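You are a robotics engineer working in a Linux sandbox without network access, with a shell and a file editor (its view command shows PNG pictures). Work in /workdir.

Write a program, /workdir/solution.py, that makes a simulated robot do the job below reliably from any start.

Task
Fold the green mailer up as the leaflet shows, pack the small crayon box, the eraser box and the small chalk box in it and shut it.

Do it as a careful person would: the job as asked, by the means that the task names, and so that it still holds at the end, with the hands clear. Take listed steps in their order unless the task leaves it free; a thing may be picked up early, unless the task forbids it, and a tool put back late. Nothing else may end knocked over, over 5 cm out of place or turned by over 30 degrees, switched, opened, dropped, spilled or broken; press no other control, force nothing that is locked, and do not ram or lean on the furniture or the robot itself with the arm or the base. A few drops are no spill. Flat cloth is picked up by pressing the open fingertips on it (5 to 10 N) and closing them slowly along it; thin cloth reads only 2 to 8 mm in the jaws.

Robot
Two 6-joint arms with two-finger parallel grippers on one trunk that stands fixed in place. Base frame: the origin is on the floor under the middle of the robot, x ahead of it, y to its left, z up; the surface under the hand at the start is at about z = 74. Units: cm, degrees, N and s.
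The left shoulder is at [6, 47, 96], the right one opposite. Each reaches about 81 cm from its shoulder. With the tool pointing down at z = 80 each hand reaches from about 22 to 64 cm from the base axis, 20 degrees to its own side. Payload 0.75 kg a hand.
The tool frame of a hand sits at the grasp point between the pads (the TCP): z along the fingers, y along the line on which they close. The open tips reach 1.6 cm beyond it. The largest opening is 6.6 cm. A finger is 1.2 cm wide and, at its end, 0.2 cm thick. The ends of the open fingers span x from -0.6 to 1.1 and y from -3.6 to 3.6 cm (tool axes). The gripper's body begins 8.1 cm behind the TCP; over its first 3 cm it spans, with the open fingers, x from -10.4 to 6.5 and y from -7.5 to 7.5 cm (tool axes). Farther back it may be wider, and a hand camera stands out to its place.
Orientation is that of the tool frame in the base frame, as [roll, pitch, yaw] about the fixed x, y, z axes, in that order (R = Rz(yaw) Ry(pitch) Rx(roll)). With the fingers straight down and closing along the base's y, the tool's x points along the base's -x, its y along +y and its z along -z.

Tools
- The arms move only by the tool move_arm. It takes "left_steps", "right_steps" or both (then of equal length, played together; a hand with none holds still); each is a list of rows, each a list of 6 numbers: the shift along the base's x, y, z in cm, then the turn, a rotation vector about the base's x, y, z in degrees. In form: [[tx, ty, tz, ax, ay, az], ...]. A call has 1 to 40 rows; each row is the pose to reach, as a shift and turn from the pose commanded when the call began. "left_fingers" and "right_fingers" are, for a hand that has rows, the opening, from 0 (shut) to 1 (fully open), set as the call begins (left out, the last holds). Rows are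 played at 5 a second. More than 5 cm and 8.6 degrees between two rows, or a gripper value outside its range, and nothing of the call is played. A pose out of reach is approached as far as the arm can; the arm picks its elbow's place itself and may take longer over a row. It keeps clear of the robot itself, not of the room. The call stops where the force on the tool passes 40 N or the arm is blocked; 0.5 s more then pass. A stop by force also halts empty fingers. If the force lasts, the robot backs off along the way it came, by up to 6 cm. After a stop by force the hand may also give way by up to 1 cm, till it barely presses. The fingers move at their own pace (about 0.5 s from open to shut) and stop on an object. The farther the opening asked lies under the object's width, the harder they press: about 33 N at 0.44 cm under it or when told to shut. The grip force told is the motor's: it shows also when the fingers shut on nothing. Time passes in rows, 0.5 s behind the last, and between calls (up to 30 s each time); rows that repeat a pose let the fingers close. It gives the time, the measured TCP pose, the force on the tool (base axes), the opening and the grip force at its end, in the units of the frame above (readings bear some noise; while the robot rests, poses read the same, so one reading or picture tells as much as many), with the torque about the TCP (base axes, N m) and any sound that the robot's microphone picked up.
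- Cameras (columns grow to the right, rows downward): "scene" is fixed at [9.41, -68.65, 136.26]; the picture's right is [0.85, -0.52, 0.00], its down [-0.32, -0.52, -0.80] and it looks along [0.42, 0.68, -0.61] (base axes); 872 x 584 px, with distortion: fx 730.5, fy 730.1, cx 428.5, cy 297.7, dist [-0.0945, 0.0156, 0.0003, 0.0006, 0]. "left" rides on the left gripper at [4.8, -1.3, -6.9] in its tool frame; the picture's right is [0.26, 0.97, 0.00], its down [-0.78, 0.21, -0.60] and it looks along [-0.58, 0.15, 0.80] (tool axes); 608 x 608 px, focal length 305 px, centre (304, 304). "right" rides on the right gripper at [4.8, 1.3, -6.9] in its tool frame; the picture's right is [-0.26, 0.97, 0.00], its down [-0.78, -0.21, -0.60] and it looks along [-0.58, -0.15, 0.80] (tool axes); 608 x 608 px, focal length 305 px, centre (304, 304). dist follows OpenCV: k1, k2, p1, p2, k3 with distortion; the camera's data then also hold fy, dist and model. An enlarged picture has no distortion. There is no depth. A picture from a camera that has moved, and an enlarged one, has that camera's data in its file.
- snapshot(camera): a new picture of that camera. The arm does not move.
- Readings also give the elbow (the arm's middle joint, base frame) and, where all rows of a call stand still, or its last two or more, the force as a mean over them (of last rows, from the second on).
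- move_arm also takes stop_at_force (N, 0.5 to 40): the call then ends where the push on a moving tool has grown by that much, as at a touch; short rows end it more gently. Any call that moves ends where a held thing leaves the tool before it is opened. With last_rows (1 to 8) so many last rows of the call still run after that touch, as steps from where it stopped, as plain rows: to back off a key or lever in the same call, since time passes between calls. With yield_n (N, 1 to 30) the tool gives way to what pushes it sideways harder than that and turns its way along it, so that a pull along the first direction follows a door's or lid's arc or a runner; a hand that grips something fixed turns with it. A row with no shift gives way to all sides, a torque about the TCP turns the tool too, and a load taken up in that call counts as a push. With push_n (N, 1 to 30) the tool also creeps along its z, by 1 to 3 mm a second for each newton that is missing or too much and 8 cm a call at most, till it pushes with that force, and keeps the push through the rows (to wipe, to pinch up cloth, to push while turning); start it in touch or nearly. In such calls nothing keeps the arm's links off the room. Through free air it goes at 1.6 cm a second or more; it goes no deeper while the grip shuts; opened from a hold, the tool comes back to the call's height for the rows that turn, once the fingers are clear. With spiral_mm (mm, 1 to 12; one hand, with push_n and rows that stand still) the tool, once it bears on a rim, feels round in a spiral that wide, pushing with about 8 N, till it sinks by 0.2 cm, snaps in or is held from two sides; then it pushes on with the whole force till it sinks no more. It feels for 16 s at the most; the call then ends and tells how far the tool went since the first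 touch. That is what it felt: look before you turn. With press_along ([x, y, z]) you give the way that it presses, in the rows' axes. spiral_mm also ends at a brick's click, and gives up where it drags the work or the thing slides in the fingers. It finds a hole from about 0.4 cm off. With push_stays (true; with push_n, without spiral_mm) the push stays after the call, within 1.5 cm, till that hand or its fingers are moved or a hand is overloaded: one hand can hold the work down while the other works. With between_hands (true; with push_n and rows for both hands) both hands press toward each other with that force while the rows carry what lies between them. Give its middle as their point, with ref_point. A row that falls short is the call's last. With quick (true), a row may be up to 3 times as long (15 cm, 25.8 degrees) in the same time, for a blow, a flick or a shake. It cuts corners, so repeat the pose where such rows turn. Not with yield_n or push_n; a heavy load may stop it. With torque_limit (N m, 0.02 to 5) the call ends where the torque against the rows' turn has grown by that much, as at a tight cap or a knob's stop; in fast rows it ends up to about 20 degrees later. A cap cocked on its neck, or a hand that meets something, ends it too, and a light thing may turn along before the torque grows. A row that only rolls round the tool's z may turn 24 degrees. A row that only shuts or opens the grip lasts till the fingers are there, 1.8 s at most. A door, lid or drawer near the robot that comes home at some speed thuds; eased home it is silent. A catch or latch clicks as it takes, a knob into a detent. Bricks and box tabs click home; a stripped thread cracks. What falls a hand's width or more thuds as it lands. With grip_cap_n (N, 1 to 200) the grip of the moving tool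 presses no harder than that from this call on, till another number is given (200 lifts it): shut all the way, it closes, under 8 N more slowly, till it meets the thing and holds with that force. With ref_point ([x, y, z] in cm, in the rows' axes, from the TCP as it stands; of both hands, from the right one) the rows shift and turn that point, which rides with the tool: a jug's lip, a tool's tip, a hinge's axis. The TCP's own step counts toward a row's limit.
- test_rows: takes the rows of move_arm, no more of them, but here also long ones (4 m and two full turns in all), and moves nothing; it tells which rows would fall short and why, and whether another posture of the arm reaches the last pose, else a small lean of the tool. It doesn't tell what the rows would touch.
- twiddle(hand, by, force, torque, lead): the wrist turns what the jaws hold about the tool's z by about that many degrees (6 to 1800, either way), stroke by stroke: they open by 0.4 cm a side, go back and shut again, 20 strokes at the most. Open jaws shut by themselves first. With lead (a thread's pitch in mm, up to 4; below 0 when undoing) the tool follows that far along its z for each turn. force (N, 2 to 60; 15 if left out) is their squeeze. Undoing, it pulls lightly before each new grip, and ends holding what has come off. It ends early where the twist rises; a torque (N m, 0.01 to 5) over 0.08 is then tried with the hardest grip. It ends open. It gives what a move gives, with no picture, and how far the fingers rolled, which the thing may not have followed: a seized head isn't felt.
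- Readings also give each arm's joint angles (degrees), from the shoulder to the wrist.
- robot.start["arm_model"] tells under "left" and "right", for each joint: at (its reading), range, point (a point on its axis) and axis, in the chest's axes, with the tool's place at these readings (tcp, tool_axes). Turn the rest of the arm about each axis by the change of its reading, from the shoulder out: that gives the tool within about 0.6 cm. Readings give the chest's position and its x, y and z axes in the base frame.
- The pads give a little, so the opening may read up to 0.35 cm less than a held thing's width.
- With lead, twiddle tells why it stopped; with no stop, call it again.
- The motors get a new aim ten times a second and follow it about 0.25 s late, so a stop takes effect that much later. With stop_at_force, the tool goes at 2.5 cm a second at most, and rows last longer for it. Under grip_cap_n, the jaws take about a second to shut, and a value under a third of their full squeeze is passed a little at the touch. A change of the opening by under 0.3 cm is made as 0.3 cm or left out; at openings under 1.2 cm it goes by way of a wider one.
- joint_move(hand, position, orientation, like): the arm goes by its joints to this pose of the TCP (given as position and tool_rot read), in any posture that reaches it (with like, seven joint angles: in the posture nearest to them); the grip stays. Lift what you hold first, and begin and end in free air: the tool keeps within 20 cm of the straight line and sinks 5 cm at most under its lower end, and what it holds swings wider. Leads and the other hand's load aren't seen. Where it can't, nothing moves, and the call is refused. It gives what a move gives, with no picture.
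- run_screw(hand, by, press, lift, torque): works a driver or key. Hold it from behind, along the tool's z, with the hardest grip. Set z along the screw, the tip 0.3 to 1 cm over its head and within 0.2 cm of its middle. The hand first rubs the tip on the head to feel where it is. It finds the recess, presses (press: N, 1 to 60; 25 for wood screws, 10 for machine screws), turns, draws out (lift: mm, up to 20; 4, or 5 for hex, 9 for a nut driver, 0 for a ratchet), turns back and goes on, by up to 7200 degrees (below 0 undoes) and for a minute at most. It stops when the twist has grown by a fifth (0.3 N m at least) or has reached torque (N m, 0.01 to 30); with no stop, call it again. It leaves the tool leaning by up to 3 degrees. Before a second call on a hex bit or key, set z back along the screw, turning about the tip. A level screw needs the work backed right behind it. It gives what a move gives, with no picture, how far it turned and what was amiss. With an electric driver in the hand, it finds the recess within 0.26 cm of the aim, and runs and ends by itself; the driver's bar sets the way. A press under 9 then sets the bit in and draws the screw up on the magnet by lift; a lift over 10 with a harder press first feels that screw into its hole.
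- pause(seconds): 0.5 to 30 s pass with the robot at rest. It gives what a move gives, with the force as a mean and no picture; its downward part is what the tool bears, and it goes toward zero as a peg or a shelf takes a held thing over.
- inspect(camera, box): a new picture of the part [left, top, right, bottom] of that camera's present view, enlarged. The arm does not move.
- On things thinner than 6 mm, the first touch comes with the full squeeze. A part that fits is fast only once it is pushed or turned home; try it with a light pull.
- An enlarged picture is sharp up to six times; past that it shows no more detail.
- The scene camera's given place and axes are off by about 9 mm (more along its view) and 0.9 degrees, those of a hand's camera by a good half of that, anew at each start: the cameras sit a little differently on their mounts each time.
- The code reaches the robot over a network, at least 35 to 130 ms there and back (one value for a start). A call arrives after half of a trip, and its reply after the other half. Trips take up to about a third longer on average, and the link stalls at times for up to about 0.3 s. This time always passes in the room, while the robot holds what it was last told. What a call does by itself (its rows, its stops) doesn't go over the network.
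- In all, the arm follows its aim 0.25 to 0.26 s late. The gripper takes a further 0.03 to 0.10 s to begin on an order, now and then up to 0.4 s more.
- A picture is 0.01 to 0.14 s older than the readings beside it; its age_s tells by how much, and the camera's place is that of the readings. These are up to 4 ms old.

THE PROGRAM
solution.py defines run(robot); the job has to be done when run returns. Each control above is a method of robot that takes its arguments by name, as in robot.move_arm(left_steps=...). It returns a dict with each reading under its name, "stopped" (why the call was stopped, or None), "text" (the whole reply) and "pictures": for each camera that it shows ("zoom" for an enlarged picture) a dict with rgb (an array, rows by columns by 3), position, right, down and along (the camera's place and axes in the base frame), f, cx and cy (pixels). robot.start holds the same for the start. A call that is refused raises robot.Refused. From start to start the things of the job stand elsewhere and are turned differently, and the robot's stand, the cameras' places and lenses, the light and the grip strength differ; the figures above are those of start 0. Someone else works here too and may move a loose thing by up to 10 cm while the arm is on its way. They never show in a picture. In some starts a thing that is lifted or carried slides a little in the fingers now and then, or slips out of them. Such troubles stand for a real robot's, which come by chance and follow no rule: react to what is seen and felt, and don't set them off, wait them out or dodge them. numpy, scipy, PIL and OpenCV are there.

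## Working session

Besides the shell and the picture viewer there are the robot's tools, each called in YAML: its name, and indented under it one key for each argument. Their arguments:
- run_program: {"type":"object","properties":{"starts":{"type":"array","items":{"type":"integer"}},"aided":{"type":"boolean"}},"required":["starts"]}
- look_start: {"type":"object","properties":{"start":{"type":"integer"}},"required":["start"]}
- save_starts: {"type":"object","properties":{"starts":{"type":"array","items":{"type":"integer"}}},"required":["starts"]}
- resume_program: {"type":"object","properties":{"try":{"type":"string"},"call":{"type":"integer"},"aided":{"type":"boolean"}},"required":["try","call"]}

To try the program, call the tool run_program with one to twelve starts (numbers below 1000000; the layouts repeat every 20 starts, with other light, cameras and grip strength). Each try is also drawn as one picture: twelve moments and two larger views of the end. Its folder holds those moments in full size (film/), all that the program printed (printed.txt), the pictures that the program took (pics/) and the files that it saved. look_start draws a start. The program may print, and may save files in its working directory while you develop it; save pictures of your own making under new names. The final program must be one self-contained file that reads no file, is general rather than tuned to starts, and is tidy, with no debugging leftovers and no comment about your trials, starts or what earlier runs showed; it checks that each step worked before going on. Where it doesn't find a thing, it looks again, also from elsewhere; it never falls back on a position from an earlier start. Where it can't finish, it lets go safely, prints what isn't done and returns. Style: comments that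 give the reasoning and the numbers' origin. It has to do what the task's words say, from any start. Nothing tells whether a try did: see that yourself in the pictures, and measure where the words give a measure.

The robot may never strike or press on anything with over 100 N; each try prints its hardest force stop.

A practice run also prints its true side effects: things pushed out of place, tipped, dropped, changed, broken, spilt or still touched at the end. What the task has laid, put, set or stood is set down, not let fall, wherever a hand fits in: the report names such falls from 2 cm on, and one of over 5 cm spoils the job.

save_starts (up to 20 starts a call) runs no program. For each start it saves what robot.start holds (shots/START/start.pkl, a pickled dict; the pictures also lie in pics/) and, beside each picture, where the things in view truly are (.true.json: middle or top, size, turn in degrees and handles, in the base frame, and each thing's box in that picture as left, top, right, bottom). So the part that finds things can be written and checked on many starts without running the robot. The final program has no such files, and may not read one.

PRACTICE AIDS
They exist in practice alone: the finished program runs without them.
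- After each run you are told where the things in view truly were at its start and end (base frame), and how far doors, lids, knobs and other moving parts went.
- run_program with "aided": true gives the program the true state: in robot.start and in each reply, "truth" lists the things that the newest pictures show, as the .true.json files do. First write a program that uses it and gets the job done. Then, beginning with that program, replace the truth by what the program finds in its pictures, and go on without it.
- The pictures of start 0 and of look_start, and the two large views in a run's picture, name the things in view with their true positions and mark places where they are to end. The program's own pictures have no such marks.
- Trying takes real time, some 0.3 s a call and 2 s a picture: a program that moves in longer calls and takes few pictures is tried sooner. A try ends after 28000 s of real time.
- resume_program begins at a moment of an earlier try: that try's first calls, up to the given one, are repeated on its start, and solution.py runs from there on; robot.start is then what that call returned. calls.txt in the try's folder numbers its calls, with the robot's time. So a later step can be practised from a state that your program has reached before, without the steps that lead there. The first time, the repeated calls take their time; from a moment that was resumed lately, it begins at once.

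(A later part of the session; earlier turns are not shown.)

```bash
cd /workdir; cat src/f_survey.py src/g_work.py; cat dev/ex.py dev/dv.py
```

```text
from e_rig import *

# ----------------------------------------------------------------------------------------------
# Finding the blank, and learning the arms' errors on it
# ----------------------------------------------------------------------------------------------

FLAT_DOUBT = (2, 2, 0.01, 0.01, 0.01, 3)


def park(side):
    """High up and out of the other arm's way."""
    return Pose((27, 33 * SIDE[side], 102), DOWN)


def survey_poses(hand, centre):
    """Views of the blank that work all three wrist joints: (turn about the vertical, lean toward the
    hand's own side, lean toward the robot, height)."""
    s = SIDE[hand.side]
    for turn, lean, back, height in ((0, 10, 0, 22), (-45, 15, -15, 15), (-90, 30, 0, 14), (-20, 50, -10, 12),
                                     (0, 30, 25, 14), (45, 25, 10, 12), (90, 25, 0, 14), (30, 15, -15, 17)):
        for more in range(0, 40, 3):
            R = rx(-s * min(lean + more, 55)) @ ry(-back) @ rz(s * turn) @ DOWN
            sight = R @ (-0.35, 0, 0.93)
            p = centre + sight / sight[2] * height + (0, 0.4 * s * more, 0)
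            pose = Pose((np.clip(p[0], 27, 44), *p[1:]), R)
            if hand.reaches(pose):
                yield pose
                break


def sight_blank(view, blank, doubt):
    """The camera's pose over the blank, and its weights; None if too little of the outline fits."""
    fit = Fit([view], blank, {}, [1e-3] * 6, doubt, reaches=(48, 32, 24, 16, 10, 6, 4, 3) if doubt[1] > 1 else (16, 10, 6, 4, 3))
    if fit.support < 60 or fit.agreement < 0.6:
        return None
    turn = np.kron(np.eye(2), blank.R.T)
    # What the arm's model leaves unexplained is about 0.05 cm and 0.1 degrees.
    covariance = turn @ fit.covariance[6:12, 6:12] @ turn.T + np.diag([0.05] * 3 + [0.1] * 3) ** 2
    return blank.inv() @ view.pose, np.linalg.inv(np.linalg.cholesky(covariance))


def survey(rig):
    """Returns the blank's pose; the hands and the scene camera then know their errors."""
    rig.move({s: [rig.hands[s].aim.shifted(0, 0, max(0, 100 - rig.hands[s].aim.p[2])), park(s)] for s in SIDE},
             fingers=dict.fromkeys(SIDE, FULL_OPENING), free=True)
    scene = rig.view("scene")
    blank, share = find_blank([scene])
    if share < 0.6:
        views = [scene]
        for side in SIDE:
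            rig.move({side: Pose((40, 18 * SIDE[side], 106), ry(-15) @ DOWN)}, free=True)
            views.append(rig.view(side))
            rig.move({side: park(side)}, free=True)
        blank, share = find_blank(views)
    check(share > 0.5, "the flat mailer was not found")
    sightings = []
    for side in ("right", "left"):
        hand, views = rig.hands[side], []
        for pose in list(survey_poses(hand, blank((0, 4, 0)))):
            rig.move({side: pose}, free=True)
            views.append(rig.view(side))
            known = sum(s[0] == side for s in sightings)
            seen = sight_blank(views[-1], blank, (2, 4) if known < 3 else (0.7, 1))
            if seen:
                sightings.append((side, hand.joints, *seen))
                blank = calibrate(rig.hands, sightings, blank)
            hand.aim = hand.tip
        hand.tip_in_camera, share = find_fingertips(views, (hand.mount @ nudge(hand.errors[12:])).inv() @ NOMINAL_TIP, hand.opening)
        hand.aim = hand.tip
        log(side, "views", len(views), sum(s[0] == side for s in sightings), "fingers", share, (hand.mount @ nudge(hand.errors[12:]) @ hand.tip_in_camera).p, "errors", hand.errors)
        rig.move({side: park(side)}, free=True)
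        check(sum(s[0] == side for s in sightings) >= 4 and share > 0.4, f"the {side} hand's camera could not be gauged")
    check(sight_blank(scene, blank, (1.0, 1.01)), "the scene camera could not be gauged")
    rig.scene = scene.pose
    again = Fit([rig.view("scene")], blank, {}, FLAT_DOUBT, (0.01, 0.01))
    log("blank", blank.p, blank.yaw, "again", again.agreement, again.pose.gap(blank))
    check(again.agreement > 0.7 and near(again.pose, blank, 0.3, 1), "the mailer was moved meanwhile")
    return blank
from f_survey import *

# ----------------------------------------------------------------------------------------------
# Working on the mailer. Poses from here on are in the mailer's axes; they are written for the
# right hand and mirrored for the left.
# ----------------------------------------------------------------------------------------------

END = {"left": "L", "right": "R"}

# Fingers straight down, named by the side that the hand's camera is on.
CAM_LEFT, CAM_FRONT, CAM_RIGHT, CAM_BACK = (rz(a) @ DOWN for a in (0, 90, 180, -90))

# From here a hand's camera has the whole mailer in view, also with the lid upright.
WATCH = Pose((21, 0, 13), ry(25) @ CAM_RIGHT)

# Where a hand takes a panel to hold the mailer (flat coordinates), and the creases' angles then.
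GRIPS = {
    "front": (Pose((3.5, -7.75, 0), rx(90) @ ry(28) @ CAM_LEFT), dict(front=84)),
    "lid": (Pose((7.0, 14.15, 0), attitude((-sin(55), -cos(55), 0), (-cos(55), sin(55), 0))), dict(back=92, lid=0)),
    "tuck": (Pose((6.2, 23.73, 0), attitude((-sin(75), -cos(75), 0), (-cos(75), sin(75), 0))), dict(back=90, lid=0, tuck=0)),
}

# A crease gives back a third of its fold, and takes about 5 s to set.
SETTING_ROWS = 24


def sided(side, pose):
    if side == "right":
        return pose
    mirror = np.diag([-1.0, 1, 1])
    return Pose(mirror @ pose.p, mirror @ pose.R @ np.diag([1.0, -1, 1]))


def finger_at(point, R, opening, outward):
    """Tip pose that puts the inner edge of one fingertip on `point`: that of the finger on the `outward` side."""
    y = R[:, 1] * np.sign(R[:, 1] @ np.asarray(outward, float))
    return Pose(np.asarray(point, float) - y * opening / 2, R)


def grip(side, part, angles):
    return sided(side, folded(angles)[part] @ GRIPS[part][0])


class Work(Rig):
    """The robot and what it believes of the mailer: its pose `box` and its creases' `angles`."""

    def __init__(self, robot):
        super().__init__(robot)
        self.box, self.angles = None, dict.fromkeys(NAMES[1:], 0.0)
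        self.cast, self.curled, self.laid = np.zeros(2), set(), set()

    def go(self, paths, fingers=None, **options):
        self.move({s: [self.box @ p for p in (path if isinstance(path, list) else [path])] for s, path in paths.items()},
                  fingers, **options)

    def at(self, side):
        return self.box.inv() @ self.hands[side].aim

    def tip(self, side):
        return self.box.inv() @ self.hands[side].tip

    def lag(self, side, most):
        """By how much a pushing hand stays behind its aim."""
        lag = self.at(side).p - self.tip(side).p
        return lag * min(1, most / (np.linalg.norm(lag) + 1e-9))

    def swing(self, side, start, goal):
        return [self.box.inv() @ p for p in self.hands[side].swing(self.box @ start, self.box @ goal)]

    def route(self, side, goal):
        """Waypoints to `goal` that do all turning beyond the hand's own end of the mailer."""
        def outside(pose):
            x, y, z = sided(side, pose).p
            return Pose((-SIDE[side] * max(x, 21), max(y, -3), max(z, 11)), pose.R)

        start = outside(self.at(side))
        return [start] + self.swing(side, start, outside(goal)) + [goal]

    def travel(self, side, goal, opening):
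        self.go({side: self.route(side, goal)}, {side: opening}, free=True)

    def look(self, *creases, hands=tuple(SIDE), or_else=()):
        """Fits the model anew. The named creases may be far from what was believed, and `or_else` lists
        other sets of angles that the last action may have left. Returns how far the mailer has moved."""
        views, fits = [self.view(c) for c in ("scene", *hands) if c not in self.holding], []
        for other in ({}, *or_else):
            pose, angles = climb(views, self.box, {**self.angles, **other}, creases)
            doubts = {n: 6 if n in creases else 2 for n in angles}
            fits.append(Fit([copy(v) for v in views], pose, angles, (0.6, 0.6, 0.01, 0.01, 0.01, 2), (0.1, 0.2), doubts))
        fit = max(fits, key=lambda f: f.support - len(f.against))
        note(self, views, creases, fits, fit)
        check(fit.support > 80 and fit.agreement > 0.6, "the mailer does not look as it should")
        moved = vec(1, 0.2) @ self.box.gap(fit.pose)
        self.box, self.angles = on_table(*fit.pose.p[:2], fit.pose.yaw), fit.angles
        return moved

    def approach(self, side, goal, opening, *creases):
        """Goes to `goal`, just short of the work, and looks from there."""
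        self.travel(side, goal, opening)
        check(self.look(*creases) < 3, "the mailer has moved")

    def watch(self, *sides):
        self.go({s: self.route(s, sided(s, WATCH)) for s in sides}, dict.fromkeys(sides, FULL_OPENING), free=True)

    def open_and_leave(self, side, opening, distance=8):
        tip = self.tip(side)
        self.holding.pop(side, None)
        self.go({side: tip}, {side: opening}, rest=2, grip_cap_n=200)
        self.go({side: backed(tip, distance)}, step=2, free=True)

    def shut_on_card(self, side, pose):
        """The card reads 0.2 cm between the pads."""
        self.go({side: pose}, {side: 0}, rest=3, grip_cap_n=200)
        check(0.08 < self.hands[side].opening < 0.5, "the fingers missed the card")

    def let_go(self):
        for side, part in list(self.holding.items()):
            if part == "front":
                # Friction keeps the wall up to 11 degrees beyond where it springs to: it is left at the inner end of that band.
                self.go({side: [grip(side, part, dict(front=a)) for a in (92, 88)]}, step=1)
                self.angles["front"] = 86
            self.open_and_leave(side, 3.5)
            self.watch(side)

    def hold(self, side, part, place):
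        """The hand takes the mailer by that panel, slides it to `place` and keeps it down on the table."""
        if self.holding.get(side) != part:
            self.let_go()
            self.approach(side, backed(grip(side, part, self.angles), 8), 3.0 if part == "front" else 5.0, "front", "back")
            pose = grip(side, part, self.angles)
            self.go({side: [backed(pose, 5), pose]}, step=2, free=True)
            self.shut_on_card(side, pose)
            self.holding[side] = part
            self.angles.update(GRIPS[part][1])
            self.go({side: grip(side, part, self.angles).shifted(0, 0, -0.1 - self.hands[side].depth(5))}, step=1)
        if not near(self.box, place, 1.0, 3):
            in_hand = self.hands[side].tip.inv() @ self.box
            try:
                self.move({side: place @ self.at(side)}, step=2)
            finally:
                box = self.hands[side].tip @ in_hand
                self.box = on_table(*box.p[:2], box.yaw)
            check(self.hands[side].opening > 0.08, "the mailer slipped out of the fingers")

    def withdraw(self):
        """Both hands let go of the mailer and draw back along their fingers, the holding one last."""
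        for side in sorted(SIDE, key=lambda s: s in self.holding):
            x, y, z = self.tip(side).p
            if abs(x) < 20 and abs(y) < 27 and z < 22 or z < 6:
                self.open_and_leave(side, max(self.hands[side].opening, 2.5 * (self.hands[side].opening > 0.08)))
            self.holding.pop(side, None)

    def recover(self):
        """After trouble the hands get clear, and the mailer is looked at afresh."""
        self.withdraw()
        if self.angles["back"] < 20:
            self.move({s: hand.swing(hand.aim, park(s)) for s, hand in self.hands.items()}, free=True)
            blank, share = find_blank([self.view("scene")])
            self.box = blank if share > 0.6 else self.box
        else:
            with suppress(Trouble):
                self.look(*NAMES[1:], hands=())
            self.watch(*SIDE)
        self.look(*NAMES[1:])
from dv import *
import importlib, traceback
for _f in sorted(glob.glob('/workdir/src/[g-z]_*.py')): globals().update({k:v for k,v in vars(importlib.import_module(os.path.basename(_f)[:-3])).items() if not k.startswith('__')})
TN={'front':'front wall','back':'back wall','lid':'lid','tuck':'tuck flap'}
for _e,_s in (('L','left'),('R','right')): TN.update({'earF'+_e:_s+' front ear','earB'+_e:_s+' back ear','outer'+_e:_s+' outer wall','top'+_e:_s+' wall top','inner'+_e:_s+' inner wall','wing'+_e:_s+' lid wing'})
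class S: tol=2.5; ang={}; things={}; troubles=0; limit=99; t0=time.time(); inside=False
def ang(name):
    t=tget('green mailer '+name); return t['now'] if t else None
def changed():
    out=[]
    for k,n in TN.items():
        a=ang(n)
        if a is not None and abs(a-S.ang.get(k,0))>S.tol: S.ang[k]=a; out.append(f'{k}={a:.0f}')
    for t in Dev.truth or []:
        if 'now' not in t and 'centre' in t and t['name'].split()[-1] in ('mailer','box','tray'):
            v=np.r_[t['centre'],t.get('yaw',0)/5,t.get('tilt',0)/5]; n=t['name'].replace('small ','').replace('green ','').split()[0]
            if n not in S.things or np.abs(v-S.things[n]).max()>0.35:
                S.things[n]=v; out.append(f"{n}({t['centre'][0]},{t['centre'][1]},{t['centre'][2]},{t.get('yaw',0):.0f},{t.get('tilt',0):.0f})")
    return ' '.join(out)
def caller():
    for f in traceback.extract_stack()[::-1]:
        if f.name not in ('caller','move','go','logged_move','note','look','travel','approach'): return f'{f.name}:{f.lineno}'
_move=Rig.move
def logged_move(self,paths,fingers=None,**kw):
    self.robot.save()
    try: _move(self,paths,fingers,**kw)
    finally:
        R=self.box.R.T if self.box else np.eye(3); s=[]
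        for k in paths:
            h=self.hands[k]
            if not kw.get('free'): s.append(f"{k[0]} e{(R@(h.tip.p-h.aim.p)).round(1)} F{(R@h.force).round(0)} w{h.opening}")
        c=changed()
        if s or c: log(caller(),' | '.join(s),c)
Rig.move=logged_move
def note(work,views,creases,fits,fit):
    t=tget('green mailer'); d=(fit.pose.p[:2]-t['centre'][:2]).round(2) if t else None
    tr={k:ang(n) for k,n in TN.items()}
    bad={k:(round(fit.angles[k]),round(a)) for k,a in tr.items() if a is not None and (abs(fit.angles[k]-a)>7 or k in creases[:4])}
    log('LOOK',caller(),len(views),fit.support,f'{fit.agreement:.2f}',[f.support-len(f.against) for f in fits] if len(fits)>1 else '','moved',work.box.inv()(fit.pose.p)[:2].round(1),f'{wrap(fit.pose.yaw-work.box.yaw):.0f}',
        'off',d,f"{wrap(fit.pose.yaw-t['yaw']):.1f}" if t else f'at {fit.pose.p[:2]} {fit.pose.yaw:.0f}',bad if t else {k:round(fit.angles[k]) for k in creases})
    os.makedirs('looks',exist_ok=True)
    pickle.dump(dict(cams=[(Dev.n-len(views)+i+1,c) for i,c in enumerate(work.cams[-len(views):])],box=work.box,angles=work.angles,creases=creases,truth=(t,tr),fit=(fit.pose,fit.angles)),open(f'looks/{Dev.n}.pkl','wb'))
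builtins.note=note
_view=Rig.view
def logged_view(self,camera):
    v=_view(self,camera); self.cams=getattr(self,'cams',[])[-3:]+[(camera,v.pose)]; return v
Rig.view=logged_view
def stop_here():
    S.troubles+=1
    if S.troubles>S.limit: raise SystemExit('too many troubles')
builtins.stop_here=stop_here
def begin(robot,run=None,n=0,limit=99):
    robot=Dev(robot,n); S.ang={}; S.things={}; S.troubles=0; S.limit=limit; S.t0=time.time()
    if run is None: rig=Work(robot)
    else:
        rig=load(run,n); rig.robot=robot; rig.__class__=Work
    Dev.obj=rig
    return rig
def finish(rig):
    rig.robot.save(); log('END',changed(),f'{time.time()-S.t0:.0f}s cpu {time.process_time():.0f}',Dev.spent)
def zoom(rig,half=120,at=(0,0,5)):
    v=View(dict(rig.robot.start['pictures']['scene']) if 'scene' in rig.robot.start.get('pictures',{}) else rig.robot.snapshot(camera='scene')['pictures']['scene'])
    u,w=v.project(rig.box(at)); u=np.clip(u,half*1.5,872-half*1.5); w=np.clip(w,half,584-half)
    rig.call('inspect',camera='scene',box=[int(u-half*1.5),int(w-half),int(u+half*1.5),int(w+half)])
builtins.zoom=zoom
def truth_off(name,pose):
    t=tget(name) or tget('small '+name)
    return f"{(pose.p-np.array(t['centre'])+(0,0,0.8)).round(2)} {(pose.yaw-t['yaw'])%180-90:.1f}" if t else None
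builtins.truth_off=truth_off
def proceed(work,first=0,last=99):
    for k,step in list(enumerate(STEPS))[first:last+1]:
        work.step=k; log('STEP',k,step[0])
        if not attempt(work,*step): return give_up(work,STEPS[k:])
def resume(robot,cands,limit=3):
    """cands: (run, call, first, last); picks the one whose readings match"""
    def miss(c):
        w=load(c[0],c[1]); return sum(np.linalg.norm(w.hands[s].reading.p-robot.start[s+'_position']) for s in SIDE)
    c=min(cands,key=miss); work=begin(robot,c[0],c[1],limit); log('RESUME',c,round(miss(c),2))
    vars(work).setdefault('curled',set(c[4:])); vars(work).setdefault('laid',set())
    try: proceed(work,c[2],c[3])
    except SystemExit: pass
    zoom(work,80); finish(work)
"""dev harness: logging, state pickles for resume"""
import sys, pickle, os, builtins, time, glob
import numpy as np
sys.path.insert(0,'/workdir/src')
np.set_printoptions(precision=2,suppress=True,linewidth=220)
_f=None
def log(*a):
    global _f
    if _f is None: _f=open('log.txt','a')
    if a and a[0]=='STEP': Dev.obj.robot.save(True)
    print(f'[{Dev.n}]',*[f'{x:.2f}' if isinstance(x,(float,np.floating)) else x for x in a],file=_f,flush=True)
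builtins.log=log
class Dev:
    spent={}; n=0; obj=None; truth=None; last=None
    def __init__(s,robot,n=0):
        s._r=robot; s.start=robot.start; s.Refused=robot.Refused; Dev.n=n; Dev.obj=None
        global _f; _f=None
        os.makedirs('st',exist_ok=True); Dev.truth=robot.start.get('truth'); Dev.last=robot.start
    def save(s,force=False):
        if Dev.obj is not None and (force or not os.path.exists(f'st/{Dev.n}.pkl')): pickle.dump(Dev.obj,open(f'st/{Dev.n}.pkl','wb'))
    def __reduce__(s): return (type(None),())
    def __getattr__(s,name):
        f=getattr(s._r,name)
        def g(**kw):
            t0=time.time(); r=f(**kw); Dev.n+=1; Dev.spent[name]=Dev.spent.get(name,np.zeros(2))+(1,time.time()-t0)
            if 'truth' in r: Dev.truth=r['truth']
            if 'left_position' in r: Dev.last=r
            if r.get('stopped'): log('STOPPED',r['stopped'])
            for l in r.get('text','').split('\n'):
                if 'out of reach' in l or 'sound' in l or 'heard' in l: log('NOTE',l[:220])
            with open('texts.txt','a') as t: t.write(f'--- {Dev.n} {name} { {k:v for k,v in kw.items() if "steps" not in k} }\n{r.get("text")}\n')
            return r
        return g
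def load(run,n):
    d=sorted(glob.glob(f'/workdir/runs/{run}*'),key=len)[0]
    return pickle.load(open(f'{d}/st/{n}.pkl','rb'))
def tangles():
    return ' '.join(f"{t['name'].replace('green mailer ','').replace('left','L').replace('right','R')}={t['now']}" for t in Dev.truth or [] if 'now' in t)
def tget(name):
    for t in Dev.truth or []:
        if t['name']==name: return t
```

```bash
cd /workdir; dev/lg 220 074 24 | sed -n '/STEP.*room/,$p' | cut -c1-220 | head -120
```

```text
[418] STEP 10 leave the wings room beside the boxes
[422] room -7.00
[422] STEP 11 fold the left wing in
[423] open_and_leave:108 r e[-0.1 0 0] F[2 -2 1] w3.5 
[429] LOOK hold:129 3 551 0.73 moved [-0.2 0.2] 0 off [0.38 0.21] -0.5 {'topR': (81, 94)}
[431] shut_on_card:113 r e[0 0 -0.1] F[1 0 0] w0.18 
[432] hold:135 r e[0 0.1 0.3] F[4 -2 5] w0.18 lid=-2
[433] hold:139 r e[-0.1 0 0.3] F[0 -3 2] w0.18 mailer(33.5,-10.0,74.1,-102,0)
[436] LOOK fold_wing:29 2 426 0.89 moved [0.1 -0.1] -1 off [0.2 0.12] -0.7 {'wingL': (4, 0), 'topR': (80, 94), 'innerR': (94, 86)}
[438] fold_wing:38 l e[0 0.2 0.3] F[3 8 -1] w0.0 wingL=4
[439] fold_wing:38 l e[-0.4 0.9 0.6] F[2 7 0] w0.0 wingL=19 mailer(33.2,-10.2,74.1,-100,0)
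[440] fold_wing:38 l e[-0.7 0.9 0.4] F[1 7 -2] w0.0 wingL=58
[441] fold_wing:38 l e[-0.3 0.3 0.3] F[1 4 -3] w0.0 wingL=100
[442] fold_wing:38 l e[-0.2 0.1 0.3] F[-5 -5 1] w0.0 wingL=124
[443] fold_wing:38 l e[0 -0.1 0.2] F[-5 -4 0] w0.0 wingL=147 mailer(33.6,-10.2,74.2,-102,0)
[444] fold_wing:39 l e[0.1 0.1 0.6] F[3 2 -2] w0.0 
[445] fold_wing:41 wingL=86
[448] LOOK fold_wing:29 2 428 0.92 moved [0.1 0.1] 0 off [0.12 0.08] -0.6 {'wingL': (88, 86), 'topR': (80, 94), 'innerR': (94, 86)}
[450] fold_wing:38 l e[-0.1 0.2 0] F[4 4 -2] w0.0 wingL=97
[451] fold_wing:38 l e[-0.1 0.1 -0.1] F[-3 -3 -1] w0.0 wingL=125
[452] fold_wing:38 l e[0 -0.3 -0.1] F[-5 -4 0] w0.0 wingL=155
[453] fold_wing:39 l e[0.1 -0.2 -0.1] F[-3 -5 1] w0.0 wingL=160
[454] fold_wing:41 wingL=95
[457] LOOK fold_wing:29 2 422 0.91 moved [0 0.1] 0 off [0.14 0.07] 0.1 {'wingL': (97, 95), 'topR': (79, 94), 'innerR': (94, 86)}
[457] STEP 12 fold the right wing in
[458] open_and_leave:108 r e[0 0 -0.1] F[0 -1 -2] w3.47 
[464] LOOK hold:129 3 903 0.85 moved [0 0.2] 0 off [0.34 0.05] -0.1 {'earBL': (80, 89), 'topL': (87, 94), 'topR': (78, 94), 'innerR': (95, 86)}
[466] shut_on_card:113 l e[0 0 0.1] F[2 6 0] w0.18 tuck=3 mailer(34.0,-10.1,74.2,-103,0)
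[467] hold:135 l e[0.1 0.1 0.8] F[-1 1 6] w0.18 
[468] hold:139 l e[-0.2 0.4 0.7] F[2 5 1] w0.18 lid=3 tuck=-4 mailer(34.0,-10.8,74.2,-77,0)
[471] LOOK fold_wing:29 2 494 0.96 moved [-0.1 1] 0 off [0.13 0.14] -0.2 {'earBL': (80, 89), 'topL': (86, 94), 'innerL': (93, 85), 'topR': (78, 94), 'wingR': (3, 0)}
[473] fold_wing:38 r e[-0.1 0 -0.1] F[-1 6 -1] w0.0 
[474] fold_wing:38 r e[0.2 0.2 0] F[2 6 -2] w0.0 wingR=14 mailer(33.3,-10.9,74.1,-78,0)
[475] fold_wing:38 r e[0.8 0.6 0.1] F[3 5 -1] w0.0 wingR=40
[476] fold_wing:38 r e[0.3 0.1 -0.1] F[2 4 -2] w0.0 wingR=108
[477] fold_wing:38 r e[0.1 0 0] F[0 3 -1] w0.0 wingR=142 mailer(33.3,-11.0,74.1,-76,0)
[478] fold_wing:38 r e[0.1 0 0] F[3 -6 1] w0.0 wingR=165
[479] fold_wing:39 r e[0 0 0] F[3 -4 1] w0.0 
[480] fold_wing:41 wingR=97
[481] hold:139 l e[0 0.7 0.7] F[2 4 0] w0.18 
[484] LOOK fold_wing:29 2 490 0.97 moved [-0.2 -0.3] 0 off [0.24 0.21] -0.5 {'earFL': (82, 89), 'topL': (85, 94), 'innerL': (93, 85), 'topR': (78, 94), 'innerR': (95, 86), 'wingR': (97, 97)}
[484] STEP 13 fold the tuck
[485] open_and_leave:108 l e[0.1 0.2 0.2] F[0 0 -2] w3.47 tuck=-1
[491] LOOK hold:129 3 817 0.93 moved [0 -0.1] 0 off [0.14 0.21] -0.2 {'earFL': (81, 89), 'topL': (85, 94), 'innerL': (93, 85), 'topR': (78, 94), 'innerR': (95, 86)}
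[493] shut_on_card:113 r e[-0.1 -0.1 -0.1] F[-1 -3 1] w0.18 
[494] hold:135 r e[0 0.1 0.4] F[0 -4 4] w0.18 lid=-1
[497] LOOK fold_tuck:67 2 477 0.98 moved [0.2 0] 0 off [0.23 0.05] -0.3 {'topL': (85, 94), 'innerL': (93, 85), 'topR': (77, 94), 'innerR': (95, 86)}
[499] set_backstop:54 l e[0 0 -0.2] F[6 5 -4] w0.0 
[501] fold_tuck:70 r e[-0.3 -0.3 0.4] F[1 -6 8] w0.19 lid=8 tuck=99 mailer(33.9,-11.0,74.2,-73,0)
[502] fold_tuck:71 r e[-0.2 -0.1 0] F[-1 0 0] w0.18 lid=4 tuck=66
[503] open_and_leave:108 r e[0 0 0] F[0 -3 1] w1.98 tuck=58
[506] LOOK fold_tuck:74 2 426 0.78 moved [0 0.8] 1 off [0.46 0.29] -0.0 {'earFL': (80, 89), 'earBL': (78, 89), 'topL': (84, 94), 'innerL': (93, 85), 'innerR': (95, 86)}
[506] STEP 14 shut the lid
[507] set_backstop:53 mailer(33.4,-11.2,74.1,-72,0)
[508] set_backstop:54 l e[0 -0.1 -0.1] F[8 5 -3] w0.0 
[510] swing_lid_down:111 r e[0 0.2 0.5] F[-1 3 4] w4.3 lid=21 tuck=117
[511] swing_lid_down:115 r e[-0.2 0.1 0.3] F[2 -4 5] w4.38 lid=65 tuck=110 mailer(33.8,-10.9,74.1,-74,0)
[512] swing_lid_down:119 r e[-0.2 0.2 0.7] F[2 -4 8] w4.72 lid=82 tuck=97
[513] swing_lid_down:121 r e[-0.1 0.3 1.4] F[3 -4 20] w4.66 
[520] LOOK shut_lid:133 3 950 0.99 [943, 719, 731] moved [-0.1 0] 0 off None at [34.14 -10.72] -74 {'lid': 82}
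[522] set_backstop:54 l e[0 -0.1 -0.1] F[7 5 -2] w0.0 
[524] swing_lid_down:119 r e[0.1 0.3 0.7] F[5 -7 12] w4.67 
[525] swing_lid_down:121 r e[0.1 0.4 1.4] F[4 -5 20] w4.64 tuck=94
[532] LOOK shut_lid:133 3 956 0.99 [947, 739, 744] moved [0 0] 0 off None at [34.11 -10.69] -74 {'lid': 83}
[534] set_backstop:54 l e[0.1 0 0] F[6 4 -3] w0.0 
[536] swing_lid_down:119 r e[0.1 0.1 0.7] F[5 -7 9] w4.67 
[537] swing_lid_down:121 r e[0.1 0.3 1.4] F[3 -4 20] w4.62 lid=84
[544] LOOK shut_lid:133 3 951 0.99 [944, 741, 754] moved [-0.1 0] 0 off None at [34.14 -10.62] -74 {'lid': 83}
[544] TROUBLE the lid does not stay shut
[545] LOOK recover:162 1 284 0.99 moved [0.2 0] 0 off None at [34.21 -10.85] -74 {'front': 85, 'back': 91, 'lid': 77, 'tuck': 91, 'earFL': 76, 'earBL': 73, 'outerL': 90, 'topL': 82, 'innerL': 93, 'wingL': 96, 'earFR': 82
[549] LOOK recover:164 3 959 0.99 moved [-0.2 0] 0 off None at [34.12 -10.64] -74 {'front': 89, 'back': 90, 'lid': 83, 'tuck': 84, 'earFL': 75, 'earBL': 73, 'outerL': 91, 'topL': 76, 'innerL': 95, 'wingL': 96, 'earFR': 8
[551] set_backstop:54 l e[0 0 -0.1] F[7 5 -3] w0.0 
[553] swing_lid_down:119 r e[-0.1 0.1 0.7] F[5 -7 11] w4.67 
[554] swing_lid_down:121 r e[-0.1 0.3 1.4] F[5 -6 21] w4.62 
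[561] LOOK shut_lid:133 3 945 0.99 [937, 741, 748] moved [0 0] 0 off None at [34.12 -10.62] -74 {'lid': 83}
[563] set_backstop:54 l e[-0.1 0 -0.1] F[7 5 -4] w0.0 
[565] swing_lid_down:119 r e[0 0.2 0.7] F[5 -7 11] w4.67 
[566] swing_lid_down:121 r e[0 0.4 1.4] F[3 -4 22] w4.62 
[573] LOOK shut_lid:133 3 946 0.99 [935, 729, 742] moved [0 0] 0 off None at [34.11 -10.6] -74 {'lid': 83}
[575] set_backstop:54 l e[0.1 0 -0.1] F[7 5 -4] w0.0 
[577] swing_lid_down:119 r e[0 0.2 0.7] F[4 -7 11] w4.67 
[578] swing_lid_down:121 r e[0 0.3 1.4] F[4 -5 21] w4.62 
[585] LOOK shut_lid:133 3 958 0.99 [946, 742, 751] moved [0 0] 0 off None at [34.13 -10.6] -74 {'lid': 83}
[585] TROUBLE the lid does not stay shut
[586] LOOK recover:162 1 292 0.99 moved [0.2 0] 0 off None at [34.21 -10.83] -73 {'front': 86, 'back': 91, 'lid': 77, 'tuck': 91, 'earFL': 76, 'earBL': 73, 'outerL': 90, 'topL': 74, 'innerL': 95, 'wingL': 95, 'earFR': 82
[590] LOOK recover:164 3 955 0.99 moved [-0.2 0] 0 off None at [34.14 -10.6] -74 {'front': 89, 'back': 90, 'lid': 83, 'tuck': 92, 'earFL': 75, 'earBL': 73, 'outerL': 91, 'topL': 71, 'innerL': 96, 'wingL': 94, 'earFR': 81
[592] set_backstop:54 l e[0 0 -0.1] F[8 5 -3] w0.0 
[594] swing_lid_down:119 r e[0.1 0.2 0.7] F[5 -9 10] w4.67 
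[595] swing_lid_down:121 r e[0.1 0.4 1.4] F[2 -3 21] w4.61 
[602] LOOK shut_lid:133 3 954 0.99 [948, 741, 748] moved [0 0] 0 off None at [34.15 -10.57] -74 {'lid': 83}
[604] set_backstop:54 l e[0 0 0] F[8 5 -4] w0.0 
[606] swing_lid_down:119 r e[0 0.3 0.7] F[6 -8 12] w4.66 
[607] swing_lid_down:121 r e[0 0.5 1.4] F[3 -4 23] w4.61 back=87
[614] LOOK shut_lid:133 3 948 0.99 [936, 747, 755] moved [0 0] 0 off None at [34.16 -10.55] -74 {'lid': 83}
[616] set_backstop:54 l e[0 0 -0.1] F[8 6 -3] w0.0 
[618] swing_lid_down:119 r e[0.1 0.3 0.7] F[5 -6 11] w4.67 
[619] swing_lid_down:121 r e[0 0.4 1.4] F[5 -6 21] w4.62 
[626] LOOK shut_lid:133 3 960 0.99 [955, 744, 757] moved [0 0] 0 off None at [34.13 -10.54] -73 {'lid': 83}
[626] TROUBLE the lid does not stay shut
[627] LOOK recover:162 1 286 0.99 moved [0.2 0] 0 off None at [34.23 -10.76] -73 {'front': 85, 'back': 91, 'lid': 77, 'tuck': 91, 'earFL': 76, 'earBL': 73, 'outerL': 90, 'topL': 69, 'innerL': 96, 'wingL': 94, 'earFR': 82
[631] LOOK recover:164 3 950 0.99 moved [-0.2 0] 0 off None at [34.14 -10.54] -73 {'front': 89, 'back': 90, 'lid': 83, 'tuck': 92, 'earFL': 75, 'earBL': 73, 'outerL': 90, 'topL': 66, 'innerL': 98, 'wingL': 92, 'earFR': 8
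[633] set_backstop:54 l e[0 -0.1 -0.1] F[7 4 -3] w0.0 
[635] swing_lid_down:119 r e[0 0.1 0.7] F[5 -7 11] w4.67 
[636] swing_lid_down:121 r e[0 0.4 1.4] F[3 -3 21] w4.62 
[643] LOOK shut_lid:133 3 971 0.99 [963, 756, 768] moved [0 0] 0 off None at [34.09 -10.53] -73 {'lid': 83}
[645] set_backstop:54 l e[0.1 0 -0.1] F[7 5 -4] w0.0 
[647] swing_lid_down:119 r e[0 0.1 0.7] F[5 -7 9] w4.69 
[648] swing_lid_down:121 r e[0 0.3 1.4] F[4 -6 20] w4.62 
[655] LOOK shut_lid:133 3 973 0.99 [963, 755, 764] moved [0 0] 0 off None at [34.09 -10.52] -73 {'lid': 83}
[657] set_backstop:54 l e[-0.1 0 0] F[7 5 -3] w0.0 
[659] swing_lid_down:119 r e[0 0.1 0.7] F[6 -9 12] w4.66 
[660] swing_lid_down:121 r e[0 0.3 1.4] F[3 -4 22] w4.61 
[667] LOOK shut_lid:133 3 980 0.99 [971, 763, 772] moved [0 0] 0 off None at [34.11 -10.5] -73 {'lid': 83}
[667] TROUBLE the lid does not stay shut
[668] give_up:48 l e[-0.1 -0.1 0] F[0 1 -2] w6.59 | r e[0.1 -0.2 0] F[0 0 -2] w6.58 
[669] END 2161s cpu 60 {'move_arm': array([450 , 1779.08]), 'snapshot': array([202 , 251.28]), 'pause': array([16 , 70.98]), 'inspect': array([1 , 1.13])}
```

```bash
cd /workdir; cat src/j_items.py src/k_pack.py
```

```text
from i_sides import *

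# ----------------------------------------------------------------------------------------------
# Seeing the three small boxes
# ----------------------------------------------------------------------------------------------
# A box's axes: origin in the middle of its underside, x across, y along it. Its colour is a sector
# of tints: (hue, spread about it, least strength). The last three say where the fingertips let it go in
# the mailer: at which x, rolled by how much (so that the outer finger's back clears the side wall), and
# how high. No finger fits beside the middle box, so it is let go as it enters between the others.

Item = namedtuple("Item", "name size colour x roll height")

ITEMS = (
    Item("eraser box", (4.2, 6.2, 1.6), (-5, 20, 0.08), 4.6, -14, 1.5),
    Item("chalk box", (3.6, 8.4, 1.6), (152, 25, 0.1), -5.0, 14, 1.45),
    Item("crayon box", (5.0, 9.0, 1.7), (-85, 14, 0.25), -0.3, 0, 2.25),
)

CUBE = np.array([(x, y, z) for z in (0, 1) for x, y in ((-0.5, -0.5), (0.5, -0.5), (0.5, 0.5), (-0.5, 0.5))])
TRAY_FLOOR = TABLE + 0.4


def table_tint(view):
    """The camera's colour cast, from the pale table."""
    pale = (view.bright > 110) & (np.abs(view.tint).max(2) < 0.25)
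    return np.median(view.tint[pale], 0) if pale.any() else np.zeros(2)


class ItemViews:
    """Some views with their votes for one box's colour. Dark things have no vote: they may hide the box."""

    def __init__(self, item, views, cast, darkest=45):
        self.item, self.views, self.votes, self.on_pale = item, views, [], []
        hue, spread, least = item.colour
        for view in views:
            # Where the picture is burnt out, it has no cast either.
            tint = view.tint - cast * (view.rgb.min(2, keepdims=True) < 245)
            along, across = np.moveaxis(tint @ rz(hue)[:2, :2], 2, 0)
            own = (along > least) & (np.abs(across) < 0.02 + along * np.tan(np.radians(spread))) & (view.bright > darkest)
            self.votes.append(np.where(own, 1.0, -1.0 * (view.bright > 75)))
            self.on_pale.append(np.where(own | (np.hypot(along, across) < 0.12), self.votes[-1], 0))

    def shares(self, pose):
        """For each view, the shares of the box's silhouette that vote for and against it, and its size in
        pixels. The printed band along the top is left out."""
        body, band, out = pose(CUBE * self.item.size), pose(CUBE[4:] * self.item.size * (0.48, 1, 1)), []
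        for view, vote in zip(self.views, self.votes):
            if view.depth(body).min() < 1.5:
                continue
            hull, strip = (cv2.convexHull(np.round(view.project(P) * 16).astype(np.int32)) for P in (body, band))
            mask = np.zeros(vote.shape, np.uint8)
            cv2.fillConvexPoly(mask, hull, 1, shift=4)
            cv2.fillConvexPoly(mask, strip, 0, shift=4)
            inside, area = vote[mask > 0], cv2.contourArea(hull) / 256 - cv2.contourArea(strip) / 256 + 1
            out.append((np.sum(inside > 0) / area, np.sum(inside < 0) / area, area))
        return np.array(out or [(0, 0, 1)])

    def fit(self, pose, spread):
        """The pose near `pose` that takes in most votes, and the share of the box that is then seen. `spread`
        gives the likely shifts and turns in the box's own axes; going that far costs 1 % of the silhouette."""
        free = np.flatnonzero(spread)
        sizes = self.shares(pose)[:, 2].mean()

        def moved(x):
            return pose @ nudge(np.eye(6)[free].T @ (x * np.take(spread, free)))

        def cost(x):
            pro, contra, area = self.shares(moved(x)).T
            return 0.01 * x @ x - (pro - contra) @ area / sizes

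        x = np.zeros(len(free))
        for size in (1, -0.5, 0.2):
            simplex = np.vstack([x, x + size * np.eye(len(x))])
            x = minimize(cost, x, method="Nelder-Mead", options=dict(initial_simplex=simplex, xatol=0.02, fatol=0.002)).x
        return moved(x), self.shares(moved(x))[:, 0].max()

    def find(self):
        """The box as it lies flat anywhere in view, and the share of it that is seen. It shows as two
        stripes of its colour on the pale tray or table, which tells it from the gloss on the wooden floor."""
        stripes = [(CUBE[:4, :2] * (0.3, 1) + (x, 0)) * self.item.size[:2] for x in (-0.35, 0.35)]
        pose, share = match(self.views, self.on_pale, TRAY_FLOOR + 1.3, stripes, range(0, 180, 10))
        if share < 0.2:
            return pose, 0.0
        return self.fit(Pose((*pose.p[:2], TRAY_FLOOR), pose.R), (1, 1, 0.2, 0, 0, 10))
from j_items import *

# ----------------------------------------------------------------------------------------------
# Packing: the right hand holds the lid, the left lays the boxes side by side on the bottom
# ----------------------------------------------------------------------------------------------

# As far from the tray as the left arm reaches into the mailer.
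PACKING = on_table(33.5, -9.2, -107)

# Leaning to the front by LEAN, the gripper fits between lid and front wall when its tip is at y = LANE.
LEAN, LANE = 29, 0.6

# The way in from the left, and the place from which the hand's camera sees the whole bottom.
BESIDE = Pose((-21, -3, 9), rx(LEAN + 7) @ CAM_FRONT)
OVER = Pose((-1.5, 0.3, 9), rx(LEAN + 4) @ CAM_FRONT)

LOOKOUTS = [Pose(p, rx(-lean) @ DOWN) for *p, lean in (
    (33, 20, 96, 0), (45, 20, 96, 0), (32, 34, 95, 0), (30, 8, 100, 25), (41, 8, 100, 25), (50, 30, 92, 0))]


def grasp(lean):
    """Across the box, 1 cm over its underside, and as far back as suits LANE."""
    return Pose((0, 0.25, 1.05), rx(lean) @ CAM_FRONT)


def swing_to(work, goal, fingers=None):
    hand = work.hands["left"]
    work.move({"left": hand.swing(hand.aim, goal)}, fingers, free=True)


def seek(work, item):
    """Looks from more and more places till the box is seen well. Returns its pose and the camera's cast."""
    views = []
    for lookout in LOOKOUTS:
        swing_to(work, lookout, {"left": FULL_OPENING})
        views.append(work.view("left"))
        work.cast = table_tint(views[0])
        pose, share = ItemViews(item, views[-2:], work.cast).find()
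        log("seek", item.name, pose.p, pose.yaw, share)
        if share > 0.6:
            return pose


def plan_grasp(hand, pose):
    """The box's pose, turned end for end if need be, and a lean at which the hand can take it."""
    ends = sorted((pose, pose @ Pose(R=rz(180))), key=lambda p: wrist_distance("left", p @ grasp(LEAN)))
    for lean in (LEAN, 20, 12, 36, 4, 45):
        for end in ends:
            tip = end @ grasp(lean)
            if all(hand.reaches(p) for p in (tip, backed(tip, 9), tip.shifted(0, 0, 6))):
                return end, lean
    raise Trouble("a box lies out of reach")


def pick(work, item, pose):
    """Closes in on the box in three stages, with a look before each, as it may have been moved. Returns the grip's lean."""
    hand = work.hands["left"]
    pose, lean = plan_grasp(hand, pose)
    swing_to(work, backed(pose @ grasp(lean), 9), {"left": min(item.size[0] + 2, FULL_OPENING)})
    for distance, most in ((3.5, 2.0), (0, 0.8), (0, 0.6)):
        seen, share = ItemViews(item, [work.view("left")], work.cast).fit(pose, (1, 1, 0.15, 0, 0, 8))
        log("pick", distance, pose.inv()(seen.p), wrap(seen.yaw - pose.yaw), share, "off", truth_off(item.name, seen))
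        if share < 0.3 or not near(seen, pose, most, 12):
            work.move({"left": backed(hand.aim, max(0, 86 - hand.aim.p[2]))}, step=2, free=True)
            raise Trouble(f"the {item.name} is not where it was")
        pose = Pose((*seen.p[:2], np.clip(seen.p[2], TABLE, TRAY_FLOOR + 0.3)), seen.R)
        work.move({"left": backed(pose @ grasp(lean), distance)}, step=1.5, free=True)
    # 15 N holds the box, yet lets it swivel between the pads as it is laid down.
    work.move({"left": hand.aim}, {"left": 0}, rest=5, grip_cap_n=15)
    work.holding["left"] = item.name
    return hand.aim, lean


def in_hand(work, item, held):
    """The box's pose in the hand, from its picture; the jaws have set it square and in the middle."""
    hand = work.hands["left"]
    check(abs(hand.opening - item.size[0]) < 0.5, f"the {item.name} is not in the fingers")
    seen, share = ItemViews(item, [work.view("left")], work.cast).fit(hand.tip @ held, (0.1, 1.5, 0.7, 15, 2, 2))
    log("in hand", (held.inv() @ hand.tip.inv() @ seen).p, rotvec((held.inv() @ hand.tip.inv() @ seen).R), share)
    return hand.tip.inv() @ seen if share > 0.5 else held


def raised(pose, height):
    """Higher up the hand leans more, so that the gripper's bracket passes in front of the tuck's edge."""
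    return Pose(pose.p + (0, 0, height), rx(min(height, 7)) @ pose.R)


def leave_mailer(work):
    tip = work.at("left")
    if tip.p[0] > -12:
        up = raised(tip, max(0, 9 - tip.p[2])).shifted(np.clip(tip.p[0], -4.3, 4.3) - tip.p[0], 0, 0)
        work.go({"left": [up, Pose((*BESIDE.p[:2], up.p[2]), BESIDE.R)]}, step=2, free=True)


def lay_in(work, item, held):
    width, length, _ = item.size

    def laid(held):
        # Laid flat, the box has to leave the tuck 0.7 cm at the front wall.
        ahead = held.inv().p[1]
        y = np.clip(LANE - ahead, length / 2 - 4.3, 4.9 - length / 2) + ahead
        return Pose((item.x, y, item.height), ry(item.roll) @ rx(LEAN) @ CAM_FRONT)

    def height_to_clear(held):
        """By how much the hand has to be raised for the box to pass 0.8 cm over the rim."""
        return 6.8 + 7 - (raised(laid(held), 7) @ held)(CUBE * item.size)[:, 2].min()

    beside = Pose((*BESIDE.p[:2], item.height + height_to_clear(held)), BESIDE.R)
    swing_to(work, PACKING @ beside)
    work.hold("right", "lid", PACKING)
    held = in_hand(work, item, held)
    goal, over = laid(held), height_to_clear(held)
    check(abs(goal.p[1] - LANE) < 0.7 and over < 9.5, f"the {item.name} has slid in the fingers")
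    try:
        work.go({"left": [Pose((*beside.p[:2], goal.p[2] + over), beside.R), raised(goal, over).shifted(0, -0.2, 0)]}, free=True)
        check(abs(work.hands["left"].opening - width) < 0.5, f"the {item.name} has slipped out of the fingers")
        work.go({"left": [raised(goal, z) for z in (over - 0.5, 3)]}, step=1.5)
        check(work.lag("left", 3)[2] > -1, f"the {item.name} caught on the rim")
        work.go({"left": goal.shifted(work.lag("left", 0.5) * (1, 1, 0) + (0, 0, 0.4))}, step=1)
        work.go({"left": work.at("left").shifted(np.clip(goal.p[0] - work.tip("left").p[0], -0.6, 0.6), 0, -0.4)}, step=1)
        del work.holding["left"]
        work.go({"left": work.at("left").shifted(0, 0, max(0, -0.1 - work.lag("left", 2)[2]))}, {"left": width + 0.4}, rest=3)
    finally:
        leave_mailer(work)


def put_back(work, tip):
    """Sets a box down again where it was taken, feeling for the tray, as it may hang lower in the fingers now."""
    hand = work.hands["left"]
    work.holding.pop("left", None)
    if hand.opening > 1:
        swing_to(work, tip.shifted(0, 0, 6))
        work.move({"left": tip.shifted(0, 0, 0.2)}, step=1)
        work.move({"left": hand.tip}, {"left": min(hand.opening + 1.5, FULL_OPENING)}, rest=3)
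    work.move({"left": hand.tip.shifted(0, 0, max(0, 84 - hand.tip.p[2]))}, step=2, free=True)


def look_inside(work):
    """For each box, the places (a 1 mm grid at the height of their tops) where the mailer's inside shows its colour."""
    swing_to(work, work.box @ BESIDE, {"left": FULL_OPENING})
    work.go({"left": OVER}, free=True)
    view = work.view("left")
    leave_mailer(work)
    grid = np.moveaxis(np.mgrid[-8.4:8.45:0.1, -5:5.05:0.1, 1.75:2][..., 0], 0, -1)
    # The mailer's walls cast deep shadows, and no black finger is in the way here: so dark colours count too.
    shown = {item: sample(ItemViews(item, [view], work.cast, 18).votes[0], view.project(work.box(grid))) > 0.5 for item in ITEMS}
    return {item: grid[binary_opening(mask, np.ones((3, 3)))] for item, mask in shown.items()}


def take(work, item, pose):
    # The gripper needs 15 cm between the box and the tip of the lid's left wing.
    short = 15 - np.linalg.norm((pose.p - work.box((-13.1, 6, 0)))[:2])
    if short > 0:
        work.hold("right", "lid", PACKING.shifted(0, -min(short + 1.5, 14), 0))
    tip, lean = pick(work, item, pose)
    try:
        check(abs(work.hands["left"].opening - item.size[0]) < 0.5, f"the fingers missed the {item.name}")
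        work.move({"left": tip.shifted(0, 0, 6)}, step=2, free=True)
        lay_in(work, item, grasp(lean).inv())
    except Trouble:
        put_back(work, tip)
        raise


def pack(work, item):
    """A box that is found nowhere outside may have fallen into the mailer at an earlier attempt.
    If the fingers have let it go in there, it is in, even where the shadow hides it."""
    work.hold("right", "lid", PACKING)
    work.approach("left", sided("left", WATCH), FULL_OPENING)
    pose = seek(work, item)
    if pose is not None:
        take(work, item, pose)
        work.laid.add(item)
    elif item in work.laid:
        return
    tops = look_inside(work)
    log("inside", [(i.name, len(t), np.percentile(t[:, 0], (1, 99)) if len(t) else 0) for i, t in tops.items()])
    check(len(tops[item]) > 6 * item.size[0] * item.size[1], f"the {item.name} is not in the mailer")


def make_room(work):
    """The wings come down as far in as x = 7.4. A box that lies beyond is slid inward under a pressing fingertip."""
    hand = work.hands["left"]
    for _ in range(3):
        work.hold("right", "lid", PACKING)
        tops = [t for t in look_inside(work).values() if len(t) > 100]
        edge, top = max(((e, t) for t in tops for e in np.percentile(t[:, 0], (1, 99))), key=lambda k: abs(k[0]), default=(0, None))
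        log("room", edge)
        if abs(edge) < 7.45:
            return
        x, y, _ = top.mean(0)
        touch = Pose((np.clip(x, -6, 6), np.clip(y, 0, LANE), 1.75), ry(-14 * np.sign(edge)) @ rx(LEAN) @ CAM_FRONT)
        work.go({"left": [raised(touch, z) for z in (7, 1)]}, {"left": 0}, step=2, free=True)
        slide = vec(np.sign(edge) * 6.7 - edge, 0.3, 0)
        work.go({"left": touch.shifted(slide / 3 - (0, 0, hand.depth(4)))}, step=0.7)
        for _ in range(2):
            # The stretched arm gives about 1 cm before the box begins to slide.
            left = np.clip(touch.p + slide - work.tip("left").p, -2, 2) * (1, 0.5, 0)
            work.go({"left": work.at("left").shifted(left)}, step=0.7)
        work.go({"left": work.tip("left").shifted(0, 0, 1)}, step=1)
        leave_mailer(work)
```

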